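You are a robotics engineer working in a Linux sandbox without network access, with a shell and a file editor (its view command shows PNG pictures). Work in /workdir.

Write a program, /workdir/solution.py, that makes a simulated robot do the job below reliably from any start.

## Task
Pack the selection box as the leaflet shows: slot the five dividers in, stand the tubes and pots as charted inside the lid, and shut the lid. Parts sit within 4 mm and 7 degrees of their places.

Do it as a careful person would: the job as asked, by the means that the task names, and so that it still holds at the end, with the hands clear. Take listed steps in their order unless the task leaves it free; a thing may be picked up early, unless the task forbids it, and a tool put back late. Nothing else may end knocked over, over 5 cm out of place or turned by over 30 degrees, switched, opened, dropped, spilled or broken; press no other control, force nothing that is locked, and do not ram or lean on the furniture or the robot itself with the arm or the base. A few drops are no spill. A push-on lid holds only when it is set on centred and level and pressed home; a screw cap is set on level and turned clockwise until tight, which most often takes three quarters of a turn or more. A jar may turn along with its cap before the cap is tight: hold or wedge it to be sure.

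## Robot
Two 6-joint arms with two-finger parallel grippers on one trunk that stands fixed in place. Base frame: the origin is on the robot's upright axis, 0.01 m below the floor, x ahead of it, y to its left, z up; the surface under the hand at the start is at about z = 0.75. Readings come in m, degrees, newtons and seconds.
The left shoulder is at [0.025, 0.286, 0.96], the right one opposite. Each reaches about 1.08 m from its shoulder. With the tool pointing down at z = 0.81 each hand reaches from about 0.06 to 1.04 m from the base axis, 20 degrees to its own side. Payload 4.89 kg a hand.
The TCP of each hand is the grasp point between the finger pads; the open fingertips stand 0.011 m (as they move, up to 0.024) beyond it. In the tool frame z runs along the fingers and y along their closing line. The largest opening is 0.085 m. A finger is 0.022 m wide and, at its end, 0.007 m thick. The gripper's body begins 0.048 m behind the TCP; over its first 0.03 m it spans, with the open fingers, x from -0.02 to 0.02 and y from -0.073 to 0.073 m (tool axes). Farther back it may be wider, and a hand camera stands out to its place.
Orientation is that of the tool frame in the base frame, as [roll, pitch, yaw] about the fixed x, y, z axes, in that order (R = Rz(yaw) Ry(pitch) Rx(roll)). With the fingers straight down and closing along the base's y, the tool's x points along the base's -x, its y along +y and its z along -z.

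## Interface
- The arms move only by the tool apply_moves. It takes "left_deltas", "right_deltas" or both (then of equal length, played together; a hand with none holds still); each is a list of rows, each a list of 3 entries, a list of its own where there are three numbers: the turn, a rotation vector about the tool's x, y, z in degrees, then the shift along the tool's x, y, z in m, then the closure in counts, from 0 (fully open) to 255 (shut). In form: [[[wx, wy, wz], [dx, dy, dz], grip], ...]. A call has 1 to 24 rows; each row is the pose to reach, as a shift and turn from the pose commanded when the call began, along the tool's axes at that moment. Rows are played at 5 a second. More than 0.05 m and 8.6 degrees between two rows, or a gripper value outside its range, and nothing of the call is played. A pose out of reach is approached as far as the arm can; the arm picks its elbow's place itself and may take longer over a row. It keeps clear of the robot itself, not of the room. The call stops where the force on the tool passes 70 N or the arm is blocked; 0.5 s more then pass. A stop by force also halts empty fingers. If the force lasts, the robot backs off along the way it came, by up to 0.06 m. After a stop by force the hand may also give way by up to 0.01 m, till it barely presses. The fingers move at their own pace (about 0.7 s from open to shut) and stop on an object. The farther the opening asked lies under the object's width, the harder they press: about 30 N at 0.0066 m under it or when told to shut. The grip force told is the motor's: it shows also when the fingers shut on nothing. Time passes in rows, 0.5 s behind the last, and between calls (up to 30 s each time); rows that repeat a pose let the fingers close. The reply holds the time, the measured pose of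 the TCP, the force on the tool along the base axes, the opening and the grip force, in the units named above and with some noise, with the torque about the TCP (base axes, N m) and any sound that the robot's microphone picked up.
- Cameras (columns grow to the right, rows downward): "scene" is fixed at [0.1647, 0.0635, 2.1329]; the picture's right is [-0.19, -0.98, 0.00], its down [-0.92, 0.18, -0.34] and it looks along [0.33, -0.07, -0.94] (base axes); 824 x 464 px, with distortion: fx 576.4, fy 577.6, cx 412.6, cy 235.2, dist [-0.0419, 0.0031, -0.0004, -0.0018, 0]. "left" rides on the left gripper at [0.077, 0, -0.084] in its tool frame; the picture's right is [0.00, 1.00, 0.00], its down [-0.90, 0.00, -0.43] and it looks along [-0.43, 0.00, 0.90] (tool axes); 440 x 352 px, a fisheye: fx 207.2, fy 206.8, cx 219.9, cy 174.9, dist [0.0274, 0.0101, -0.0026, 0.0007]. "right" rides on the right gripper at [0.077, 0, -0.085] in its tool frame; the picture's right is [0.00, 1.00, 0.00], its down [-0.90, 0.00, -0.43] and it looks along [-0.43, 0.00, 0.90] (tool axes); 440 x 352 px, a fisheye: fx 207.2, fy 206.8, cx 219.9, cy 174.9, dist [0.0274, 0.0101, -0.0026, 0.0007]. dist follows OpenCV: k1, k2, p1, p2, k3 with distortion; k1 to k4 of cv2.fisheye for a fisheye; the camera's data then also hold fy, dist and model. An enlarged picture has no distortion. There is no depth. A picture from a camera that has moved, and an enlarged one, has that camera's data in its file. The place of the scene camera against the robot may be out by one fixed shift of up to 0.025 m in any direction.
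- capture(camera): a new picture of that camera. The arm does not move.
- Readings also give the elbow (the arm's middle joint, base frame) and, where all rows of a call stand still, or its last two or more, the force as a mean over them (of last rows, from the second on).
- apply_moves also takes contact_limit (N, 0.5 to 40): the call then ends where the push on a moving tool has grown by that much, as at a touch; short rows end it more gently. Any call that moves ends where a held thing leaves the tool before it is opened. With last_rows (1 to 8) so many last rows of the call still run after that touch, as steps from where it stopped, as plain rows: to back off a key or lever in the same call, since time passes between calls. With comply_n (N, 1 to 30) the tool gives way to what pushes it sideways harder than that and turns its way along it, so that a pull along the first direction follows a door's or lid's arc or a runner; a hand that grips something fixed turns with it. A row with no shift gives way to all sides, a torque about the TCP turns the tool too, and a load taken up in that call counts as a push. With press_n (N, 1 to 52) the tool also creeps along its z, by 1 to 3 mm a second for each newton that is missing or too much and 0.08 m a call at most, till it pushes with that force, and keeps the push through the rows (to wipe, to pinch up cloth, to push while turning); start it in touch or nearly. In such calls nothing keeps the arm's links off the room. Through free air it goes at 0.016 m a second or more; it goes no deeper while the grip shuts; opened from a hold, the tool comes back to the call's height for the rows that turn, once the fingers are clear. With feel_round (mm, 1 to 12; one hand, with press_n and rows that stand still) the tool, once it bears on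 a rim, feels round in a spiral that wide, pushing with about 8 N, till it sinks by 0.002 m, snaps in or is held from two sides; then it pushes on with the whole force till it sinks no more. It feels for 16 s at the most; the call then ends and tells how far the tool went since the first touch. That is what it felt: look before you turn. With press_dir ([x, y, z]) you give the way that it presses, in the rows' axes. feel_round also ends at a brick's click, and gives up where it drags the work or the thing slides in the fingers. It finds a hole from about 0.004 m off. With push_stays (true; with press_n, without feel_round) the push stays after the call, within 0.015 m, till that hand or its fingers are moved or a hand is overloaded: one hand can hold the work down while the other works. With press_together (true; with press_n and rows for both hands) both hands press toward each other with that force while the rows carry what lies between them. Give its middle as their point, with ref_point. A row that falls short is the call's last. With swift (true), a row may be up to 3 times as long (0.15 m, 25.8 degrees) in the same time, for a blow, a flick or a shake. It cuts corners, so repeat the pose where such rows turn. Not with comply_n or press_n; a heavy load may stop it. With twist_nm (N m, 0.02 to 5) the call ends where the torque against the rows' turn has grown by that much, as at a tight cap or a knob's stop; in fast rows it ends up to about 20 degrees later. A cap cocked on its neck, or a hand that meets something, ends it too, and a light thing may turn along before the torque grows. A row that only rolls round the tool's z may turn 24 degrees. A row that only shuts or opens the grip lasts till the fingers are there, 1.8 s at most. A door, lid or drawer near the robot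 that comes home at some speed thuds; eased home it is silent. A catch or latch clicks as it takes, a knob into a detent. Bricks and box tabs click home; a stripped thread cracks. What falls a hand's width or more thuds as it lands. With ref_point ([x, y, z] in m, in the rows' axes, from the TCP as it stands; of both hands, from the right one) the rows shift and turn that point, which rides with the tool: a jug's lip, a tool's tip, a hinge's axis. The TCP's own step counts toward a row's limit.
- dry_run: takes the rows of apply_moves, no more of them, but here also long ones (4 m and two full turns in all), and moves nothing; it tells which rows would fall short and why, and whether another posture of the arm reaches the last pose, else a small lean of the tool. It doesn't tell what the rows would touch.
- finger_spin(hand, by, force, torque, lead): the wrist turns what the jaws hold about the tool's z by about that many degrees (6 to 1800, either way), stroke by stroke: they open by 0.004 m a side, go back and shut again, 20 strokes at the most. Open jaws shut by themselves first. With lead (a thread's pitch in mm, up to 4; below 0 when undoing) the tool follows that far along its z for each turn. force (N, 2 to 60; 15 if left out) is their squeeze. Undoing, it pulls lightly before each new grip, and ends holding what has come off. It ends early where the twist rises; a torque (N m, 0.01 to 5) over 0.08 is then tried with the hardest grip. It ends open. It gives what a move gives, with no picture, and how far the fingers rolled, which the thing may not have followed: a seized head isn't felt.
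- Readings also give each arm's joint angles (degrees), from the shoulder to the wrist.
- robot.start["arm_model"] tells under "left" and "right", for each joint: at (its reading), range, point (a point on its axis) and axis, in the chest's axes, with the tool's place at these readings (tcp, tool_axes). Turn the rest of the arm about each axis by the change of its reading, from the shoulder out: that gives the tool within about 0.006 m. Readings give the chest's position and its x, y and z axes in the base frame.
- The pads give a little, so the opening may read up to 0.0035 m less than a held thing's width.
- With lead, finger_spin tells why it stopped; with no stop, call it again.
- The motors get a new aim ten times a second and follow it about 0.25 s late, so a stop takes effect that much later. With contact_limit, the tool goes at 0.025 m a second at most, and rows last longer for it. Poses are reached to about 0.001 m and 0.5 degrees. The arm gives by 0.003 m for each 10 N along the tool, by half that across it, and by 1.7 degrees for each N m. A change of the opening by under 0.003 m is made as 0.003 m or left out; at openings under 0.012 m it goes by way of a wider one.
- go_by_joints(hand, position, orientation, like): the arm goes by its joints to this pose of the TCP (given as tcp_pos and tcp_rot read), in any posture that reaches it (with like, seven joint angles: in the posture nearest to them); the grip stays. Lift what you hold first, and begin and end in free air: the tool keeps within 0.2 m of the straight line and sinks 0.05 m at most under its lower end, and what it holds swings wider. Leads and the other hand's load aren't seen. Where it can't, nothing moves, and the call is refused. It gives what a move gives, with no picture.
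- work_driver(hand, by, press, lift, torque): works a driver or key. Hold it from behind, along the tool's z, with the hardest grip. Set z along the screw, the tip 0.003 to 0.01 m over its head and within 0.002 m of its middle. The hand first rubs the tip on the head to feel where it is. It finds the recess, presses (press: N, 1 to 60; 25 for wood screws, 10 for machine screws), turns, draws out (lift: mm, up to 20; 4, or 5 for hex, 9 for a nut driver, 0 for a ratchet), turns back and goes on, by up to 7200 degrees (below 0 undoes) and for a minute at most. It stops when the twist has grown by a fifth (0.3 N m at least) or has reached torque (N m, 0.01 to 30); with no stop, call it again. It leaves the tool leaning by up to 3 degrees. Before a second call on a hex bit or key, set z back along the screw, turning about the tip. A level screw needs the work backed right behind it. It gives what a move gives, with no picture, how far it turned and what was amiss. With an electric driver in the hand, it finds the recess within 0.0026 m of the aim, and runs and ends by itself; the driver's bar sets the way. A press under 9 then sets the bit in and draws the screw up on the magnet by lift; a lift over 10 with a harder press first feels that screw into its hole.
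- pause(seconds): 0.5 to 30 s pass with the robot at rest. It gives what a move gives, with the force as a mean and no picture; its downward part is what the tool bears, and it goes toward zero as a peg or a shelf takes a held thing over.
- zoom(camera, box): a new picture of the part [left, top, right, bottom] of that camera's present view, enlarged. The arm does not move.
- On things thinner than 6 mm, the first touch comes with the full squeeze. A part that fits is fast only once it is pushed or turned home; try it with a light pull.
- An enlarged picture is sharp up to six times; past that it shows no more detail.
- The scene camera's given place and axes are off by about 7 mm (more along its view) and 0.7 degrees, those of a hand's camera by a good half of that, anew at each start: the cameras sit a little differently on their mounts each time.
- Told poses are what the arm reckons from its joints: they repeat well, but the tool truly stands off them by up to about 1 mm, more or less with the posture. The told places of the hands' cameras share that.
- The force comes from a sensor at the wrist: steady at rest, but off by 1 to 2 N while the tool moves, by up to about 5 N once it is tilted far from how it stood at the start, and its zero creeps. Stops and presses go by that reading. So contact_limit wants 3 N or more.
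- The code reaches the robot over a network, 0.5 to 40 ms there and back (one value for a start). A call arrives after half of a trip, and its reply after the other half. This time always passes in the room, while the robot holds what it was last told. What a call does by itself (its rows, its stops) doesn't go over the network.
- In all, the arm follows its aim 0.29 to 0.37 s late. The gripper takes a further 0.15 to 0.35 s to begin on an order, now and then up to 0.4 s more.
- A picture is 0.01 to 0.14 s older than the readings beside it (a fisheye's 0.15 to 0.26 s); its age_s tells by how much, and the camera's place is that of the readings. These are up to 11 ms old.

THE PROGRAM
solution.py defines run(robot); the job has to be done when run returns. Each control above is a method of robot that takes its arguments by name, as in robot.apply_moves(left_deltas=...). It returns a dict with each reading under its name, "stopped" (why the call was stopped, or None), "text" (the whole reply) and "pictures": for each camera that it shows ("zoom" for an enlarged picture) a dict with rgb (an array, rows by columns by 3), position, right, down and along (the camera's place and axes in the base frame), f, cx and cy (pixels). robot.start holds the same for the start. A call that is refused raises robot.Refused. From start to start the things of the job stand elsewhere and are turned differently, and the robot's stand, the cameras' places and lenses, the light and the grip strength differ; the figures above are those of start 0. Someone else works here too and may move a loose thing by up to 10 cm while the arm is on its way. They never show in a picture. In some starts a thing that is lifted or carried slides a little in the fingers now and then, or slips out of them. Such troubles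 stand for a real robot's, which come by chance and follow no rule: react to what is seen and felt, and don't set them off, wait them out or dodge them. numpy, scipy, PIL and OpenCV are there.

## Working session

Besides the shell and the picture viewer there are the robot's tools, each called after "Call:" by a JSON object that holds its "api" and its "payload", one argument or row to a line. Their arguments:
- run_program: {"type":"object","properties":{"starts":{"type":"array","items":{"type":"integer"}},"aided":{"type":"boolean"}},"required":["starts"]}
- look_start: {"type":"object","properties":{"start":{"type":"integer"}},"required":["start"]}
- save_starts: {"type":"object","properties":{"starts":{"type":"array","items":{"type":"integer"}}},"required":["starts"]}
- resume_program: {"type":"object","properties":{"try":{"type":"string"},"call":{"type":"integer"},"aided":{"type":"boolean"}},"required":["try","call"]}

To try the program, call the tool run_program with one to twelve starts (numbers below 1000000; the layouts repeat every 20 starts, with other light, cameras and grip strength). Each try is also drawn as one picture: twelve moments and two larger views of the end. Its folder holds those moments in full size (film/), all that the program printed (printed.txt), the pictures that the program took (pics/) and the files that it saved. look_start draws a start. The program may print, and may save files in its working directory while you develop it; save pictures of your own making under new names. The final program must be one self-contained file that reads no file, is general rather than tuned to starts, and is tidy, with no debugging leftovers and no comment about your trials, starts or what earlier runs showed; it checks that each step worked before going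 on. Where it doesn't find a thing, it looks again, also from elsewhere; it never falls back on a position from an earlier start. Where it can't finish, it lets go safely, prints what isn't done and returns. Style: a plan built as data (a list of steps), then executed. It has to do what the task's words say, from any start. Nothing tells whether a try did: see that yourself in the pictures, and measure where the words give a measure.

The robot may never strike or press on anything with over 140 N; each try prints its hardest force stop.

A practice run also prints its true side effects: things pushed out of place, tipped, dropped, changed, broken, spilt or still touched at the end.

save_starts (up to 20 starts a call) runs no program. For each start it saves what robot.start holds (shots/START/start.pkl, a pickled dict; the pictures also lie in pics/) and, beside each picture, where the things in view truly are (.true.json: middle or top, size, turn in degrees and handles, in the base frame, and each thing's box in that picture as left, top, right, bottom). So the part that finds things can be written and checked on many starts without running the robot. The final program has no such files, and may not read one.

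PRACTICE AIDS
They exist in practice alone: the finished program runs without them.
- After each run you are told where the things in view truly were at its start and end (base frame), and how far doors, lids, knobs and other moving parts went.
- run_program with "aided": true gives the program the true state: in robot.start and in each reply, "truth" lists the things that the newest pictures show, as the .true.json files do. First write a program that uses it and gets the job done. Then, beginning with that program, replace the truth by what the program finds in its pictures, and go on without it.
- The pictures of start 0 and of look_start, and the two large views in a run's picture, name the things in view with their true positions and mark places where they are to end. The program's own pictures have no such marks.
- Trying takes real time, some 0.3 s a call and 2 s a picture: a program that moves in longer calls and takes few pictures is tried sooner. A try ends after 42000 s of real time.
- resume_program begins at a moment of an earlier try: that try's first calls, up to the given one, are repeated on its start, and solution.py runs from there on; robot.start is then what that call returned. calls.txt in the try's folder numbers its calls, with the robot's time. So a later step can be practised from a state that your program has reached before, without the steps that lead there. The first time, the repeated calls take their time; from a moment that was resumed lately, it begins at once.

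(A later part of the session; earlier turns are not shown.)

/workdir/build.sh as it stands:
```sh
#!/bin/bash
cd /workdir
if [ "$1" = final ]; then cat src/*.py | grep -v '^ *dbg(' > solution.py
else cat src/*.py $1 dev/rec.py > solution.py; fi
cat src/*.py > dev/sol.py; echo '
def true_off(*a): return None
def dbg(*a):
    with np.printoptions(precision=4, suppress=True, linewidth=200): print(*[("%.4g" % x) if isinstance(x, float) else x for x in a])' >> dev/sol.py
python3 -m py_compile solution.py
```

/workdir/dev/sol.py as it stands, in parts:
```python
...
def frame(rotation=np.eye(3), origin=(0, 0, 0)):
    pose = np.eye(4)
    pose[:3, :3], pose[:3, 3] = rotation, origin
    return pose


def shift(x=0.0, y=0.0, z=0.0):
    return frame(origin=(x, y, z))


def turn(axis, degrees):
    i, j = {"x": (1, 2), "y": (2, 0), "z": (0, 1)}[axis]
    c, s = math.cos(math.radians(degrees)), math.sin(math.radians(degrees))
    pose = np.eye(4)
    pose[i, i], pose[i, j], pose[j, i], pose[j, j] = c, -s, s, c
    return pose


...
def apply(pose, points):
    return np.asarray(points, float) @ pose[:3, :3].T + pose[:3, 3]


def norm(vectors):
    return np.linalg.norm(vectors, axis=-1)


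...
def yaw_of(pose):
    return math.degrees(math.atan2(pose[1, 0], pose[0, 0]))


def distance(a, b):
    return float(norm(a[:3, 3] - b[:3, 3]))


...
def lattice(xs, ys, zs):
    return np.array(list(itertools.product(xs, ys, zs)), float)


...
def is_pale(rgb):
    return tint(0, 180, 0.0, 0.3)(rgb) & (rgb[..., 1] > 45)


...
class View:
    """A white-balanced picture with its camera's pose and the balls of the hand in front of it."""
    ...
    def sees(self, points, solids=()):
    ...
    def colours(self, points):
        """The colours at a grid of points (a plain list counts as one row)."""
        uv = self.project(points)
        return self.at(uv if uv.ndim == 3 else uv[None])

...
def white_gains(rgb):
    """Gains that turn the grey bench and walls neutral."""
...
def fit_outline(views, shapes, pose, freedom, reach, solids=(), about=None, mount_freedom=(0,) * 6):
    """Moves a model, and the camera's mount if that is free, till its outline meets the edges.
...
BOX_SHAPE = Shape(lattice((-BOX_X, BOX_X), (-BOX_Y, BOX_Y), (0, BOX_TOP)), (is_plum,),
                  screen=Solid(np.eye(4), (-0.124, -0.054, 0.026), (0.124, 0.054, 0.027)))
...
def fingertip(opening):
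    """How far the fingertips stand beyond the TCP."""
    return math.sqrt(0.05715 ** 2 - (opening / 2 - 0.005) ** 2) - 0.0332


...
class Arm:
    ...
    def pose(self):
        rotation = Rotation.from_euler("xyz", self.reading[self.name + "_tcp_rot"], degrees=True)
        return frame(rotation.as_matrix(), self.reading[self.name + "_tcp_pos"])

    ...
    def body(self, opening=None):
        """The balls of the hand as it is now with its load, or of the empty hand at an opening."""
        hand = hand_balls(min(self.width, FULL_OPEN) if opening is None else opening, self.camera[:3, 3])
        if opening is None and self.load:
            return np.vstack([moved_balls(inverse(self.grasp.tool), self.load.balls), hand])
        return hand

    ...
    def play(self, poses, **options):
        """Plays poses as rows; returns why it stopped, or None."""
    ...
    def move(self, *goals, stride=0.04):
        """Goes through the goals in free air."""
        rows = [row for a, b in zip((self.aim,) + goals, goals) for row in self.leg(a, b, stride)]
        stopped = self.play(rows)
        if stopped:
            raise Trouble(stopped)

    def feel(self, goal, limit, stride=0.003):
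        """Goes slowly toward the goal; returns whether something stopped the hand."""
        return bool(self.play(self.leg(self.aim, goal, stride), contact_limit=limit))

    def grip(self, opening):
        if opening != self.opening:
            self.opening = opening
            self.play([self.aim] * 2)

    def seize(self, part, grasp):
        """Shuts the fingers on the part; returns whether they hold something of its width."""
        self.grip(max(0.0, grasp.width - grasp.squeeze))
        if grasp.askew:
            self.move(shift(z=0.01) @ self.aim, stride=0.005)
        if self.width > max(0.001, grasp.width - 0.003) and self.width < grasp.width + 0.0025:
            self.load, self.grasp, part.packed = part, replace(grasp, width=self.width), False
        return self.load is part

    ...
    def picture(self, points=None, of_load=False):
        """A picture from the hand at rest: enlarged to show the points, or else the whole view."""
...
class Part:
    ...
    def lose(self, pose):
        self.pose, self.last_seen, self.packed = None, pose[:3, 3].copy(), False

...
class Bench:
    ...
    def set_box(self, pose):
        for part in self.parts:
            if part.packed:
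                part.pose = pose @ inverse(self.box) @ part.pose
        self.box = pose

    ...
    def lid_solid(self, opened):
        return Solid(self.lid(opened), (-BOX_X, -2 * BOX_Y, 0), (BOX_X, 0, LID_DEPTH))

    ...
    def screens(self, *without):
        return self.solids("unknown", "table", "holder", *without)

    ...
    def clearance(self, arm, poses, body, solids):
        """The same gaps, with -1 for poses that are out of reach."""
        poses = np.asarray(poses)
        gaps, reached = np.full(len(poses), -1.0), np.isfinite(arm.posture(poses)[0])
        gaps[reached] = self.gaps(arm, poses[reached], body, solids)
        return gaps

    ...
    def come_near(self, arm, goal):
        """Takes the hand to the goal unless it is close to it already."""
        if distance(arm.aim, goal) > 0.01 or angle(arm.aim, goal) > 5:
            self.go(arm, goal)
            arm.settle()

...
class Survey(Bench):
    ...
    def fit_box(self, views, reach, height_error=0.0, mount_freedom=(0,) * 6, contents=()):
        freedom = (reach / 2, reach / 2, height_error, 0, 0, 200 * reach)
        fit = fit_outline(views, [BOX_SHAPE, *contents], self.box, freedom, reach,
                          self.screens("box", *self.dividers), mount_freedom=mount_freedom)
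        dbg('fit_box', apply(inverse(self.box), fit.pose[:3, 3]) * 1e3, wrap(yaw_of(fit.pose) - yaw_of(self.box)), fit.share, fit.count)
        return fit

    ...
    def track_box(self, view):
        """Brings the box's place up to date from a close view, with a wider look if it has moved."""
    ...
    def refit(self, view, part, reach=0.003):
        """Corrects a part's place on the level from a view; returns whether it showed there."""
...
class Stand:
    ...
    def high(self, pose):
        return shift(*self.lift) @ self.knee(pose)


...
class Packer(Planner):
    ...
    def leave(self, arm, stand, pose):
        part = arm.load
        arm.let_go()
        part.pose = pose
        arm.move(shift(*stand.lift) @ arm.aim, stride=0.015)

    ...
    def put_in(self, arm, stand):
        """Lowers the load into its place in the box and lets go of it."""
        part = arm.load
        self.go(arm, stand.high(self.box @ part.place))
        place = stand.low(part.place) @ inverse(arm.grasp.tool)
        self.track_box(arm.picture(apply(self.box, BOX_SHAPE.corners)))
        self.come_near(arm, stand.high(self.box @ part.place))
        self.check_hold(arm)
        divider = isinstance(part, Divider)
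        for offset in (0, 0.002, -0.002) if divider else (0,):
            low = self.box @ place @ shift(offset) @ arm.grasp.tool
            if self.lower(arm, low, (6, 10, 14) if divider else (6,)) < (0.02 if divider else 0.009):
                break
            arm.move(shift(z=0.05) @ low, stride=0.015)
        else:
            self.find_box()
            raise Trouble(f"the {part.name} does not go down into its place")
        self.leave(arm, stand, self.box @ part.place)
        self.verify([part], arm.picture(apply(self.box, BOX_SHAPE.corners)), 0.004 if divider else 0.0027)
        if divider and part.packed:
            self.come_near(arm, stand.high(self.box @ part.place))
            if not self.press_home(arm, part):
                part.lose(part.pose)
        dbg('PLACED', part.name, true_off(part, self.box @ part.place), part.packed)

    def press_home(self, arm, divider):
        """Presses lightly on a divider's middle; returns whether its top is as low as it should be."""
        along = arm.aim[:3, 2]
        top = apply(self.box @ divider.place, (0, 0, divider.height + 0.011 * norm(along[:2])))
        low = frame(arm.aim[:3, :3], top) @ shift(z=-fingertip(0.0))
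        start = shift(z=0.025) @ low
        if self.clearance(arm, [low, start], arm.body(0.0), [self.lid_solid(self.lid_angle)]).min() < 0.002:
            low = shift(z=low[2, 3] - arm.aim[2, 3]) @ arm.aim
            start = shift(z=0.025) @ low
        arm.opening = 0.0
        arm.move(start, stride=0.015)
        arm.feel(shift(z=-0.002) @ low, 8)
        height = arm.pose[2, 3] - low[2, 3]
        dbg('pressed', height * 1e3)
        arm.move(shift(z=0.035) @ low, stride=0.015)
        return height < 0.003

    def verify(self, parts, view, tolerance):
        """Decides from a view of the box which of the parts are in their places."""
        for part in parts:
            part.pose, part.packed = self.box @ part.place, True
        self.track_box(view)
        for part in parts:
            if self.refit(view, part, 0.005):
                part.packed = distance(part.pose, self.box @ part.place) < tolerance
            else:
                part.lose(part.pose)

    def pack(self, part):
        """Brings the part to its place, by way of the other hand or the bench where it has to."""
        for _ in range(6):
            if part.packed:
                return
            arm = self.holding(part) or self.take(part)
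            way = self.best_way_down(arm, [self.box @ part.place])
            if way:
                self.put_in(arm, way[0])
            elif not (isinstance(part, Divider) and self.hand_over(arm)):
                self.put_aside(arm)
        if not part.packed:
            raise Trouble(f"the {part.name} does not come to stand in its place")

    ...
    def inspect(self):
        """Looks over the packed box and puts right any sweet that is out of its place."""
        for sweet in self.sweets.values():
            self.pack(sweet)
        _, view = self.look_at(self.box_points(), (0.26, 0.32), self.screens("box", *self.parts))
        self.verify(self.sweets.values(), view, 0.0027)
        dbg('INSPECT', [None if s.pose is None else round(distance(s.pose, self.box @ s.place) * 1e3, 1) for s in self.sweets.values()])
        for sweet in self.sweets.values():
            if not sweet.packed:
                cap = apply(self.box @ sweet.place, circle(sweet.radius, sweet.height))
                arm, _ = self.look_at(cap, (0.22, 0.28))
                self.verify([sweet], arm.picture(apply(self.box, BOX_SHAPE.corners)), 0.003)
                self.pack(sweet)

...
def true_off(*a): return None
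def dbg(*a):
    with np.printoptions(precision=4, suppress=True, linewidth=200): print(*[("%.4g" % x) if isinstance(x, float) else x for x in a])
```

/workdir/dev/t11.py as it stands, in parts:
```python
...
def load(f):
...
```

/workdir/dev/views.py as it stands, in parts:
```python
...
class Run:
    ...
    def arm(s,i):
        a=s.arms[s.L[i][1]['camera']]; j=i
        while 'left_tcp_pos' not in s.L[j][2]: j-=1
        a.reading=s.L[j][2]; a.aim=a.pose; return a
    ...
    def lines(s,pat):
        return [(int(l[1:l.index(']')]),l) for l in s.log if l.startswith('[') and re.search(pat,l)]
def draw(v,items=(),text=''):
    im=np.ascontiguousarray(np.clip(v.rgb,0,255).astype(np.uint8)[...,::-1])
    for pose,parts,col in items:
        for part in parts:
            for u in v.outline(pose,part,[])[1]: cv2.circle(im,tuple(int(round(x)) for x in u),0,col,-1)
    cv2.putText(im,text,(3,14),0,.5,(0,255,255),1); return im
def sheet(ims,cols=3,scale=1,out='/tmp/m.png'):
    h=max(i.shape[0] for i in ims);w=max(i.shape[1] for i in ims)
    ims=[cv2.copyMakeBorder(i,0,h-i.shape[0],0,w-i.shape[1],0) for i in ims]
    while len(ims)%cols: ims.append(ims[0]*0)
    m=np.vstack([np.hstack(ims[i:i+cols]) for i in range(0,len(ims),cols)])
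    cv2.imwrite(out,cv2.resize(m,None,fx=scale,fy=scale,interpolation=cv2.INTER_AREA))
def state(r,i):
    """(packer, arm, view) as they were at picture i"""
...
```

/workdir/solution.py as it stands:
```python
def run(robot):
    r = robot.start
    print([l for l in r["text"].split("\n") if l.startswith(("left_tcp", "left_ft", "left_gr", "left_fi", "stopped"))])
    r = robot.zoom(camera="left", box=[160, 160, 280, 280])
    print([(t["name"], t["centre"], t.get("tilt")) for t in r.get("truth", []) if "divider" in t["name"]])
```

View /tmp/m.png

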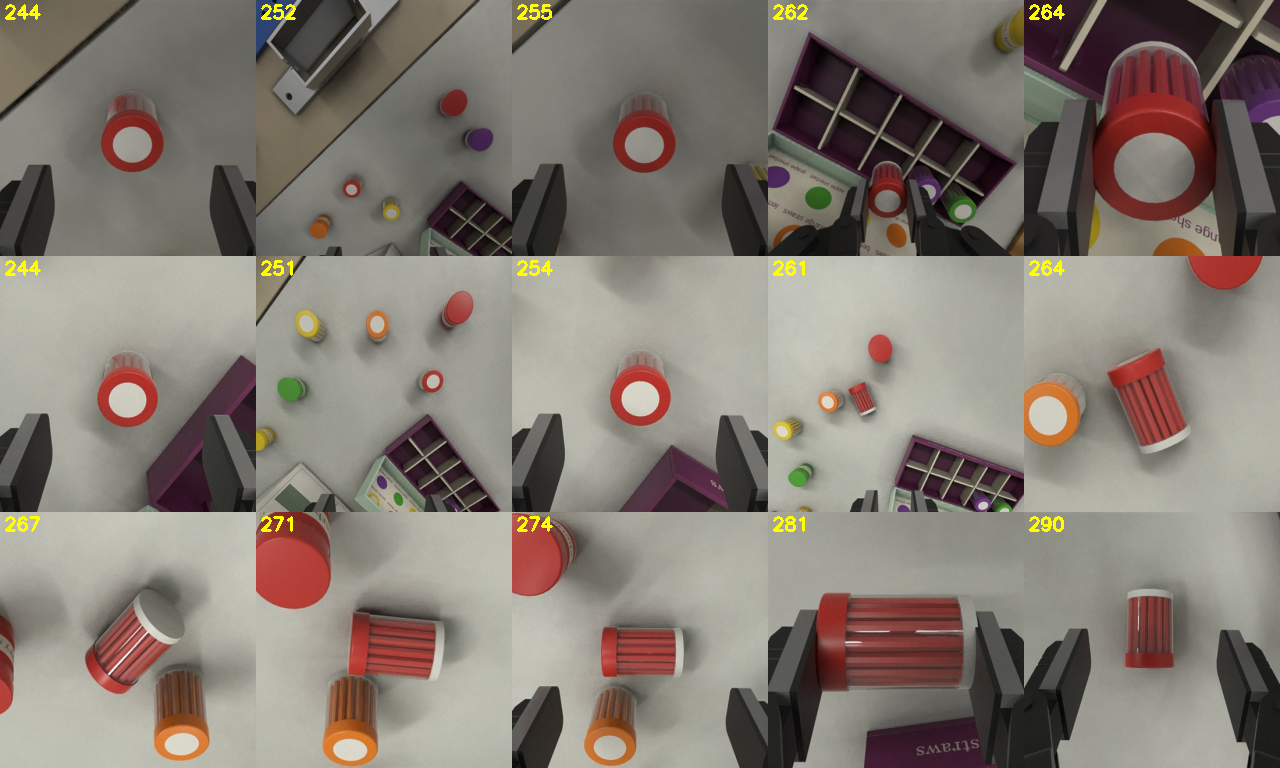

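```bash
cd /workdir && python3 - <<'E'
import sys
sys.path.insert(0,'dev'); from ed import *
sub(A,'''    def grip(self, opening):
''','''    def grip(self, opening):
        """Moves the fingers, and waits till they are there or something holds them still."""
        self.opening, last = opening, np.inf
        for _ in range(4):
            self.play([self.aim] * 2)
            if abs(self.width - opening) < 0.002 or abs(self.width - last) < 0.0004:
                break
            last = self.width

''', upto='    def seize')
sub(K,'''        self.leave(arm, stand, self.box @ part.place)
''','''        self.leave(arm, stand, self.box @ part.place)
        self.verify([part], arm.picture(apply(self.box, BOX_SHAPE.corners)))
        if divider and part.packed:
            self.come_near(arm, stand.high(self.box @ part.place))
            if self.press_home(arm, part):
                self.verify([part], arm.picture(apply(self.box, BOX_SHAPE.corners)))
            else:
                part.lose(part.pose)
        dbg('PLACED', part.name, true_off(part, self.box @ part.place), part.packed)

    def press_home(self, arm, divider):
        """Presses lightly on a divider's middle; returns whether its top is as low as it should be.

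        One finger of the open hand does it: shut pads may catch the card's edge between them.
        """
        start = arm.aim
        _, closing, along = start[:3, :3].T
        aside = math.copysign(arm.width / 2 + 0.0035, -closing @ self.box[:3, 1])
        top = apply(self.box @ divider.place, (0, 0, divider.height + 0.011 * norm(along[:2])))
        low = frame(start[:3, :3], top) @ shift(0, aside, -fingertip(arm.width))
        lid = [self.lid_solid(self.lid_angle)]
        if self.clearance(arm, [low, shift(z=0.025) @ low], arm.body(), lid).min() < 0.002:
            low = shift(z=low[2, 3] - start[2, 3]) @ start @ shift(y=aside)
        arm.move(shift(z=0.025) @ low, stride=0.015)
        arm.feel(shift(z=-0.002) @ low, 8)
        height = arm.pose[2, 3] - low[2, 3]
        dbg('pressed', height * 1e3, arm.width)
        arm.move(shift(z=0.025) @ low, start, stride=0.015)
        return height < 0.003

    def verify(self, parts, view):
        """Decides from a view of the box which of the parts are in their places."""
        for part in parts:
            part.pose, part.packed = self.box @ part.place, True
        self.track_box(view)
        for part in parts:
            if self.refit(view, part, 0.005):
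                part.packed = distance(part.pose, self.box @ part.place) < part.tolerance
            else:
                part.lose(part.pose)

''', upto='    def pack(self, part)')
E
cat dev/views.py; grep -h "INSPECT" runs/01[345]_*/log.txt | cut -c1-120; grep -h -A4 "INSPECT" runs/01[345]_*/log.txt | grep -c refit
```

```text
import sys,pickle,glob,re; sys.path[:0]=['dev','.']
from sol import *
import sol
class Run:
    def __init__(s,d):
        s.d=d; s.L=pickle.load(open(d+'/rec.pkl','rb')); s.log=open(d+'/log.txt').read().split('\n')
        fs=sorted([f for f in glob.glob(d+'/pics/*.png') if '/000_' not in f],key=lambda f:int(f.split('/')[-1].split('_')[0]))
        s.idx=[i for i,(n,k,r) in enumerate(s.L) if i and r.get('pictures')]
        s.file=dict(zip(s.idx,fs)); s.mount={}
        for l in s.log:
            m=re.match(r'\[(\d+)\] mount \[(.*?)\] \[(.*?)\]',l)
            if m: s.mount[s.L[int(m[1])][1]['camera']]=nudge(np.r_[np.fromstring(m[2],sep=' ')/1e3,np.fromstring(m[3],sep=' ')])
        class R: start=s.L[0][2]
        s.robot=R(); s.arms={n:Arm(R(),n) for n in('left','right')}
        for n,m in s.mount.items(): s.arms[n].mount=m
    def arm(s,i):
        a=s.arms[s.L[i][1]['camera']]; j=i
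        while 'left_tcp_pos' not in s.L[j][2]: j-=1
        a.reading=s.L[j][2]; a.aim=a.pose; return a
    def view(s,i):
        a=s.arm(i); p=dict(list(s.L[i][2]['pictures'].values())[0]); p['rgb']=cv2.imread(s.file[i])[...,::-1]
        return View(p,a.gains,a.mount,moved_balls(a.pose,a.body(min(a.width,.085))[:-1]))
    def truth(s,i,name):
        w=name.split(); return [t for t in s.L[i][2].get('truth') or [] if all(x in t['name'] for x in w)]
    def lines(s,pat):
        return [(int(l[1:l.index(']')]),l) for l in s.log if l.startswith('[') and re.search(pat,l)]
def draw(v,items=(),text=''):
    im=np.ascontiguousarray(np.clip(v.rgb,0,255).astype(np.uint8)[...,::-1])
    for pose,parts,col in items:
        for part in parts:
            for u in v.outline(pose,part,[])[1]: cv2.circle(im,tuple(int(round(x)) for x in u),0,col,-1)
    cv2.putText(im,text,(3,14),0,.5,(0,255,255),1); return im
def sheet(ims,cols=3,scale=1,out='/tmp/m.png'):
    h=max(i.shape[0] for i in ims);w=max(i.shape[1] for i in ims)
    ims=[cv2.copyMakeBorder(i,0,h-i.shape[0],0,w-i.shape[1],0) for i in ims]
    while len(ims)%cols: ims.append(ims[0]*0)
    m=np.vstack([np.hstack(ims[i:i+cols]) for i in range(0,len(ims),cols)])
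    cv2.imwrite(out,cv2.resize(m,None,fx=scale,fy=scale,interpolation=cv2.INTER_AREA))
def state(r,i):
    """(packer, arm, view) as they were at picture i"""
    if not hasattr(r,'snap'): r.snap=pickle.load(open(r.d+'/snap.pkl','rb')); r.packer=Packer(r.robot)
    g=r.snap[i]; p=r.packer; p.box,p.holder,p.leaflet,p.table=g['box'],g['holder'],g['leaflet'],g['table']
    sq=lambda P:None if P is None else frame(Rotation.from_matrix(P[:3,:3]).as_matrix(),P[:3,3]); p.box=sq(p.box); g["poses"]=[sq(x) for x in g["poses"]]
    for x,a,b,c in zip(p.parts,g['poses'],g['packed'],g['places']): x.pose,x.packed,x.place=a,b,c
    for a in p.arms: a.load=None; a.reading=r.L[i-1][2]; a.aim=a.pose
    a=p.arms[g['arm']=='right']; a.gains,a.mount=g['gains'],g['mount']
    if g['grasp']: a.load=p.parts[g['load']]; a.grasp=Grasp(**g['grasp'])
    pic=dict(list(r.L[i][2]['pictures'].values())[0]); pic['rgb']=cv2.imread(r.file[i])[...,::-1]
    return p,a,View(pic,a.gains,a.mount,g['screen'])
def true_box(r,i):
    while not [t for t in r.truth(i,'selection box') if 'yaw' in t]: i-=1
    b=[t for t in r.truth(i,'selection box') if 'yaw' in t][0]; return shift(*b['centre'][:2],b['foot_top_z'][0])@turn('z',b['yaw'])
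[357] INSPECT [0.9, 0.3, 0.8, 1.0, 0.5, 0.6, 0.5, 1.0, 0.4, 0.5]
[368] INSPECT [0.8, 1.6, 0.6, 1.1, 0.2, 0.2, 1.3, 0.7, 1.9, 0.5]
[483] INSPECT [1.3, 1.5, 1.7, 1.7, 1.8, 0.5, 0.8, 0.2, 0.7, 0.6]
[359] INSPECT [0.2, 0.7, 0.2, 0.5, 0.3, 0.7, 0.9, 0.3, 0.8, 0.8]
[362] INSPECT [0.9, 0.6, 0.6, 1.3, 0.5, 0.3, 1.9, 1.2, 0.5, 0.8]
[381] INSPECT [0.8, 0.3, 0.3, 1.0, 0.7, 0.5, 0.6, 0.8, 1.3, 0.1]
[363] INSPECT [0.5, 0.3, 0.7, 1.3, 0.9, 0.7, 0.3, 0.8, 1.0, 0.8]
[402] INSPECT [0.5, 0.6, 0.2, 1.0, 0.3, 0.9, 0.1, 0.7, 0.8, 0.3]
[424] INSPECT [1.0, 0.9, 1.6, 0.6, 0.7, 1.1, 0.8, 0.8, 1.0, 1.1]
[379] INSPECT [1.0, 0.5, 1.2, 1.0, 0.3, 0.9, 0.1, 0.3, 0.3, 1.6]
[356] INSPECT [1.1, 1.0, 0.5, 0.6, 0.8, 1.1, 0.9, 0.3, 0.7, 0.5]
[370] INSPECT [0.6, 0.6, 0.3, 0.7, 1.3, 0.8, 1.4, 0.8, 0.3, 0.3]
[364] INSPECT [1.0, 1.6, 1.2, 0.5, 0.9, 0.1, 0.6, 0.2, 0.7, 1.0]
[368] INSPECT [0.3, 1.1, 0.3, 0.8, 0.4, 0.5, 0.9, 0.3, 1.4, 1.0]
[432] INSPECT [0.3, 0.4, 1.0, 1.0, 0.5, 0.6, 0.4, 0.5, 0.5, 0.8]
[385] INSPECT [0.3, 0.6, 0.6, 0.8, 1.0, 0.4, 1.1, 0.5, 0.7, 0.4]
[393] INSPECT [0.9, 0.4, 0.6, 1.3, 2.1, 1.1, 1.7, 0.1, 0.8, 1.0]
[377] INSPECT [0.6, 0.9, 2.0, 1.3, 0.7, 0.5, 1.0, 0.8, 1.0, 0.3]
[442] INSPECT [0.7, 0.7, 0.7, 0.9, 0.1, 0.3, 0.4, 0.3, 0.7, 0.6]
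[414] INSPECT [0.5, 0.4, 0.3, 0.7, 0.6, 0.3, 0.6, 0.4, 1.9, 0.4]
[496] INSPECT [1.1, 1.3, 0.4, 0.7, 1.0, 0.3, 0.7, 0.8, 1.0, 1.1]
[593] INSPECT [0.7, 0.7, 0.5, 1.3, 1.0, 0.9, 0.6, 0.2, 0.3, 0.2]
0
```

```bash
cd /workdir && ./build.sh && cat > dev/t13.py <<'E'
from views import *
sol.dbg=lambda *a:None
def stats(p,v):
    out=[]
    for d in p.dividers:
        d.pose=p.box@d.place
        about = shift(*(d.pose @ d.middle)[:3, 3]) @ turn("z", yaw_of(d.pose))
        f=fit_outline([v], d.shapes, d.pose, (0,.005,0,0,0,1.5), .005, p.screens(d), about)
        top=lattice(np.linspace(.004-d.half,d.half-.004,40),[0],[d.height])
        seen=v.sees(apply(d.pose,top),p.screens('box',*p.dividers))
        pale=max(is_pale(v.colours(apply(d.pose@shift(y=y),top)))[0][seen].mean() if seen.any() else -1 for y in np.linspace(-.002,.002,5))
        out.append('%.2f/%d/%.1f|%d %.2f'%(f.share,f.count,distance(f.pose,d.pose)*1e3,seen.sum(),pale))
    return out
for d in sorted(glob.glob('runs/01[345]_*')):
    r=Run(d)
    for i,l in r.lines('INSPECT'):
        p,a,v=state(r,i); p.set_box(p.fit_box([v],.005).pose)
        print(d[-8:],*stats(p,v),sep='   ')
import json
pic=json.load(open('runs/025_start203/pics/424_zoom.json')); print(pic.keys())
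r=Run('runs/014_start103'); p,a,v=state(r,r.lines('INSPECT')[0][0])
pic['rgb']=cv2.imread('runs/025_start203/pics/424_zoom.png')[...,::-1]
v=View(pic,white_gains(np.ascontiguousarray(pic['rgb']))); p.set_box(shift(.627,-.106,.745)@turn('z',2)); p.set_box(p.fit_box([v],.015,.005).pose); p.set_box(p.fit_box([v],.005,.005).pose)
print(*stats(p,v),sep='   ')
sheet([draw(v,[(d.pose,d.shapes,(0,255,0)) for d in p.dividers])],1)
E
cd /workdir && python3 dev/t13.py
```

```text
start100   0.31/37/1.1|40 1.00   0.46/46/0.4|40 1.00   0.80/99/0.0|40 1.00   0.67/56/0.1|40 1.00   0.72/59/0.1|40 1.00
start104   0.47/57/0.1|40 1.00   0.64/79/0.1|40 1.00   0.90/111/0.3|40 1.00   0.63/52/0.4|40 1.00   0.78/64/0.0|23 1.00
start108   0.37/45/0.9|40 1.00   0.56/55/1.0|40 1.00   0.68/108/1.0|40 1.00   0.46/38/0.8|40 1.00   0.66/49/1.2|24 1.00
start109   0.51/42/0.3|40 1.00   0.51/42/0.2|40 1.00   0.82/102/0.3|40 1.00   0.75/62/0.0|40 1.00   0.77/62/0.3|22 1.00
start112   0.82/99/0.3|40 1.00   0.66/50/0.1|24 1.00   0.76/65/0.2|40 1.00   0.89/110/0.1|40 1.00   0.62/64/0.1|40 1.00
start113   0.45/55/0.1|40 1.00   0.70/57/0.3|40 1.00   0.73/61/0.4|40 1.00   0.87/107/0.4|40 1.00   0.64/67/0.5|40 1.00
start117   0.57/67/0.3|40 1.00   0.78/62/0.4|40 1.00   0.81/67/0.3|40 1.00   0.90/111/0.3|40 1.00   0.62/61/0.2|40 1.00
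start118   0.69/62/0.0|40 1.00   0.80/65/0.0|40 1.00   0.79/78/0.4|40 1.00   0.84/107/0.2|40 1.00   0.64/63/0.7|40 1.00
start101   0.36/36/0.1|40 0.97   0.60/49/0.1|40 1.00   0.71/87/0.0|40 1.00   0.57/56/0.9|40 1.00   0.70/57/1.0|40 1.00
start103   0.50/53/0.1|40 1.00   0.75/62/0.4|40 1.00   0.82/102/0.4|40 1.00   0.60/50/0.3|40 1.00   0.68/55/0.1|40 1.00
start106   0.47/57/0.0|40 1.00   0.78/61/0.5|24 1.00   0.70/57/0.2|40 1.00   0.76/121/0.5|40 1.00   0.72/75/0.4|40 1.00
start107   0.83/101/0.0|40 1.00   0.79/65/0.3|40 1.00   0.75/62/0.1|40 1.00   0.80/98/0.0|40 1.00   0.54/66/0.0|40 1.00
start108   0.40/48/1.0|40 1.00   0.64/53/0.6|40 1.00   0.77/95/0.4|40 1.00   0.45/37/0.4|40 1.00   0.60/30/0.8|24 1.00
start110   0.50/61/0.3|40 1.00   0.84/70/0.2|40 1.00   0.80/128/0.1|40 1.00   0.78/64/0.2|40 1.00   0.74/60/0.0|23 1.00
start111   0.61/73/0.0|40 1.00   0.86/87/0.2|40 1.00   0.87/107/0.4|40 1.00   0.76/62/0.0|40 1.00   0.76/61/0.0|40 1.00
start114   0.48/58/0.0|40 1.00   0.66/67/0.2|40 1.00   0.87/107/0.3|40 1.00   0.75/63/0.6|40 1.00   0.72/59/0.5|23 1.00
start118   0.82/99/0.2|40 1.00   0.72/75/0.3|40 1.00   0.83/103/0.6|40 1.00   0.60/50/0.7|40 1.00   0.80/66/0.8|23 1.00
start119   0.66/56/0.5|40 1.00   0.75/60/0.1|40 1.00   0.55/54/0.4|40 1.00   0.89/110/0.1|40 1.00   0.67/55/0.1|40 1.00
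5_start0   0.42/39/0.1|40 1.00   0.58/47/0.1|40 1.00   0.39/39/0.2|40 1.00   0.70/86/0.2|40 1.00   0.65/54/0.4|40 1.00
5_start4   0.67/82/0.7|40 1.00   0.68/71/0.2|40 1.00   0.91/112/0.4|40 1.00   0.83/69/0.6|40 1.00   0.74/59/0.4|40 1.00
5_start5   0.23/26/0.3|40 1.00   0.37/31/0.0|40 1.00   0.70/87/0.1|40 1.00   0.65/54/0.2|40 1.00   0.72/58/0.1|40 1.00
5_start9   0.36/44/0.4|40 1.00   0.66/52/0.3|22 1.00   0.62/51/0.1|40 1.00   0.75/93/0.1|40 1.00   0.56/56/0.3|40 1.00
dict_keys(['position', 'right', 'down', 'along', 'f', 'cx', 'cy', 'age_s'])
0.63/77/0.5|40 1.00   0.67/70/0.4|40 1.00   0.00/0/0.0|40 0.05   0.81/68/0.5|40 1.00   0.63/52/0.2|24 1.00
```

```bash
cd /workdir && python3 - <<'E'
import sys
sys.path.insert(0,'dev'); from ed import *
sub(K,'''            if self.press_home(arm, part):
                self.verify([part], arm.picture(apply(self.box, BOX_SHAPE.corners)))
            else:
                part.lose(part.pose)
''','''            home = self.press_home(arm, part)
            view = arm.picture(apply(self.box, BOX_SHAPE.corners))
            self.track_box(view)
            if not (home and self.in_slot(view, part)):
                part.lose(part.pose)
''')
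sub(K,'''        self.verify([part], arm.picture(apply(self.box, BOX_SHAPE.corners)))
''','''        self.verify([part], arm.picture(apply(self.box, BOX_SHAPE.corners)), 0.004 if divider else 0.0027)
''')
sub(K,'def verify(self, parts, view):','def verify(self, parts, view, tolerance):')
sub(K,'< part.tolerance','< tolerance')
sub(K,'''    def verify(self''','''    def in_slot(self, view, divider):
        """Whether the divider's pale top edge shows where it belongs, as far as the view can tell."""
        place = self.box @ divider.place
        top = lattice(np.linspace(0.004 - divider.half, divider.half - 0.004, 40), [0], [divider.height])
        top = top[view.sees(apply(place, top), self.screens("box", *self.dividers))]
        lines = [apply(place @ shift(y=y), top) for y in np.linspace(-0.002, 0.002, 5)]
        dbg('in_slot', len(top), len(top) and is_pale(view.colours(lines)).mean(1).max())
        return len(top) < 5 or is_pale(view.colours(lines)).mean(1).max() > 0.5

    def verify(self''')
sub(K,'''        """Looks over the packed box and puts right any sweet that is out of its place."""
        for sweet in self.sweets.values():
            self.pack(sweet)
''','''        """Looks over the packed box and puts right any part that is out of its place."""
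        for part in self.parts:
            self.pack(part)
''')
sub(K,'''        for sweet in self.sweets.values():
            if not sweet.packed:
''','''        for divider in [one for one in self.dividers if not self.in_slot(view, one)]:
            divider.lose(divider.pose)
            self.pack(divider)
        for sweet in self.sweets.values():
            if not sweet.packed:
''')
E
./build.sh; cat dev/rec.py | head -60; cat dev/ev.py
```

```text
import pickle as _pickle, traceback as _tb, time as _time
class _Rec:
    def __init__(s, robot):
        s._r = robot; s.start = robot.start; s.Refused = robot.Refused; s.log = [('start', {}, robot.start)]
    def __getattr__(s, name):
        f = getattr(s._r, name)
        def call(**kw):
            r = f(**kw)
            q = dict(r); q['pictures'] = {c: {k: v for k, v in p.items() if k != 'rgb'} for c, p in r.get('pictures', {}).items()}
            s.log.append((name, kw, q))
            extra = {k: v for k, v in r.items() if 'sound' in k or 'heard' in k}
            if r.get('stopped') or extra: dbg('   !', name, (r.get('stopped') or '')[:90], extra)
            return r
        return call
_LOG = []
_REC = [None]
def dbg(*a):
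    with np.printoptions(precision=4, suppress=True, linewidth=200):
        _LOG.append('[%d] ' % (len(_REC[0].log) - 1) + ' '.join(('%.4g' % x) if isinstance(x, float) else str(x) for x in a))
_run = run
def run(robot):
    rec = _REC[0] = _Rec(robot); t = _time.process_time()
    try:
        _run(rec)
    except Exception:
        print(_tb.format_exc()[-900:]); dbg(_tb.format_exc())
    finally:
        dbg('cpu', _time.process_time() - t)
        _pickle.dump(rec.log, open('rec.pkl', 'wb')); _pickle.dump(_SNAP, open('snap.pkl', 'wb')); open('log.txt', 'w').write('\n'.join(_LOG) + '\n')
def true_off(part, pose):
    w = part.name.split()
    T = [t for t in (_REC[0].log[-1][2].get('truth') or []) if w[0] in t['name'] and w[1] in t['name']]
    if not T: return None
    off = [(apply(inverse(pose), t['centre']) - (0, 0, part.height / 2)) * 1e3 for t in T]
    k = int(np.argmin([norm(o) for o in off]))
    return '%s tilt %s' % (np.round(off[k], 1), T[k].get('tilt'))
_pi = Survey.pose_in
def _pose_in(s, views, part, near):
    n = len(_REC[0].log) - 1
    _pickle.dump(dict(views=[{k: (np.clip(x, 0, 255).astype(np.uint8) if k == 'rgb' else x) for k, x in v.__dict__.items() if k != 'smooth'} for v in views], part=s.parts.index(part), near=near, box=s.box, holder=s.holder, leaflet=s.leaflet, table=s.table, poses=[p.pose for p in s.parts], truth=[r[2].get('truth') for r in _REC[0].log[-12:] if r[2].get('pictures')]), open('locate%d.pkl' % n, 'wb'))
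    return _pi(s, views, part, near)
Survey.pose_in = _pose_in
import sys as _sys
_SNAP = {}; _pic = Arm.picture; _PK = []; _in = Packer.__init__
def _init(s, r): _in(s, r); _PK.append(s)
Packer.__init__ = _init
def _picture(s, *a, **k):
    v = _pic(s, *a, **k); p = _PK[0]
    _SNAP[len(_REC[0].log) - 1] = dict(arm=s.name, gains=s.gains, mount=s.mount, screen=v.screen, box=p.box, holder=p.holder, leaflet=p.leaflet, table=p.table, poses=[x.pose for x in p.parts], packed=[x.packed for x in p.parts], places=[x.place for x in p.parts], load=s.load and p.parts.index(s.load), grasp=s.load and dict(s.grasp.__dict__), pose=s.pose, caller=[_sys._getframe(j).f_code.co_name for j in (1, 2)])
    return v
Arm.picture = _picture
import sys,pickle,re,numpy as np
for d in sys.argv[1:]:
    L=pickle.load(open(d+'/rec.pkl','rb')); log=open(d+'/log.txt').read().split('\n'); ev=[]; last={}
    for i,(n,k,r) in enumerate(L):
        for t in r.get('truth') or []:
            if t['name'] in('selection box','divider holder') and 'centre' in t:
                c=np.array(t['centre'])
                if t['name'] in last and np.linalg.norm(c-last[t['name']])>.0025: ev.append((i,'%s shifted %s in %s'%(t['name'],((c-last[t['name']])*1e3).round(),n+(' limit' if 'contact_limit' in k else ''))))
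                last[t['name']]=c
    for l in log:
        m=re.match(r'\[(\d+)\] (.*)',l)
        if not m: continue
        i,l=int(m[1]),m[2]; v=[np.fromstring(x,sep=' ') for x in re.findall(r'\[([-\d. e]+)\]',l)]
        hit=re.match('FAIL|DRAG|MOVED|BOX|LOCATE|HANDOVER|ASIDE|DROP|cpu|Trace',l)
        if l.startswith('PLACED'): hit='False' in l or (v and abs(v[0]).max()>2.2)
        if l.startswith('seat'): hit=abs(v[0][2])>4
        if l.startswith('pressed'): hit=abs(float(l.split()[1]))>1.5
        if l.startswith('in_hand'): hit=abs(v[0]).max()>2.5 or abs(v[-1]).max()>2.2
        if l.startswith('gripped True'): hit=True
        if l.startswith('INSPECT'): hit='None' in l or max(eval(l[8:]))>2.2
        if hit: ev.append((i,l[:150]))
    print('==',d)
    for i,l in sorted(ev,key=lambda e:e[0]): print(' ',i,l)
```

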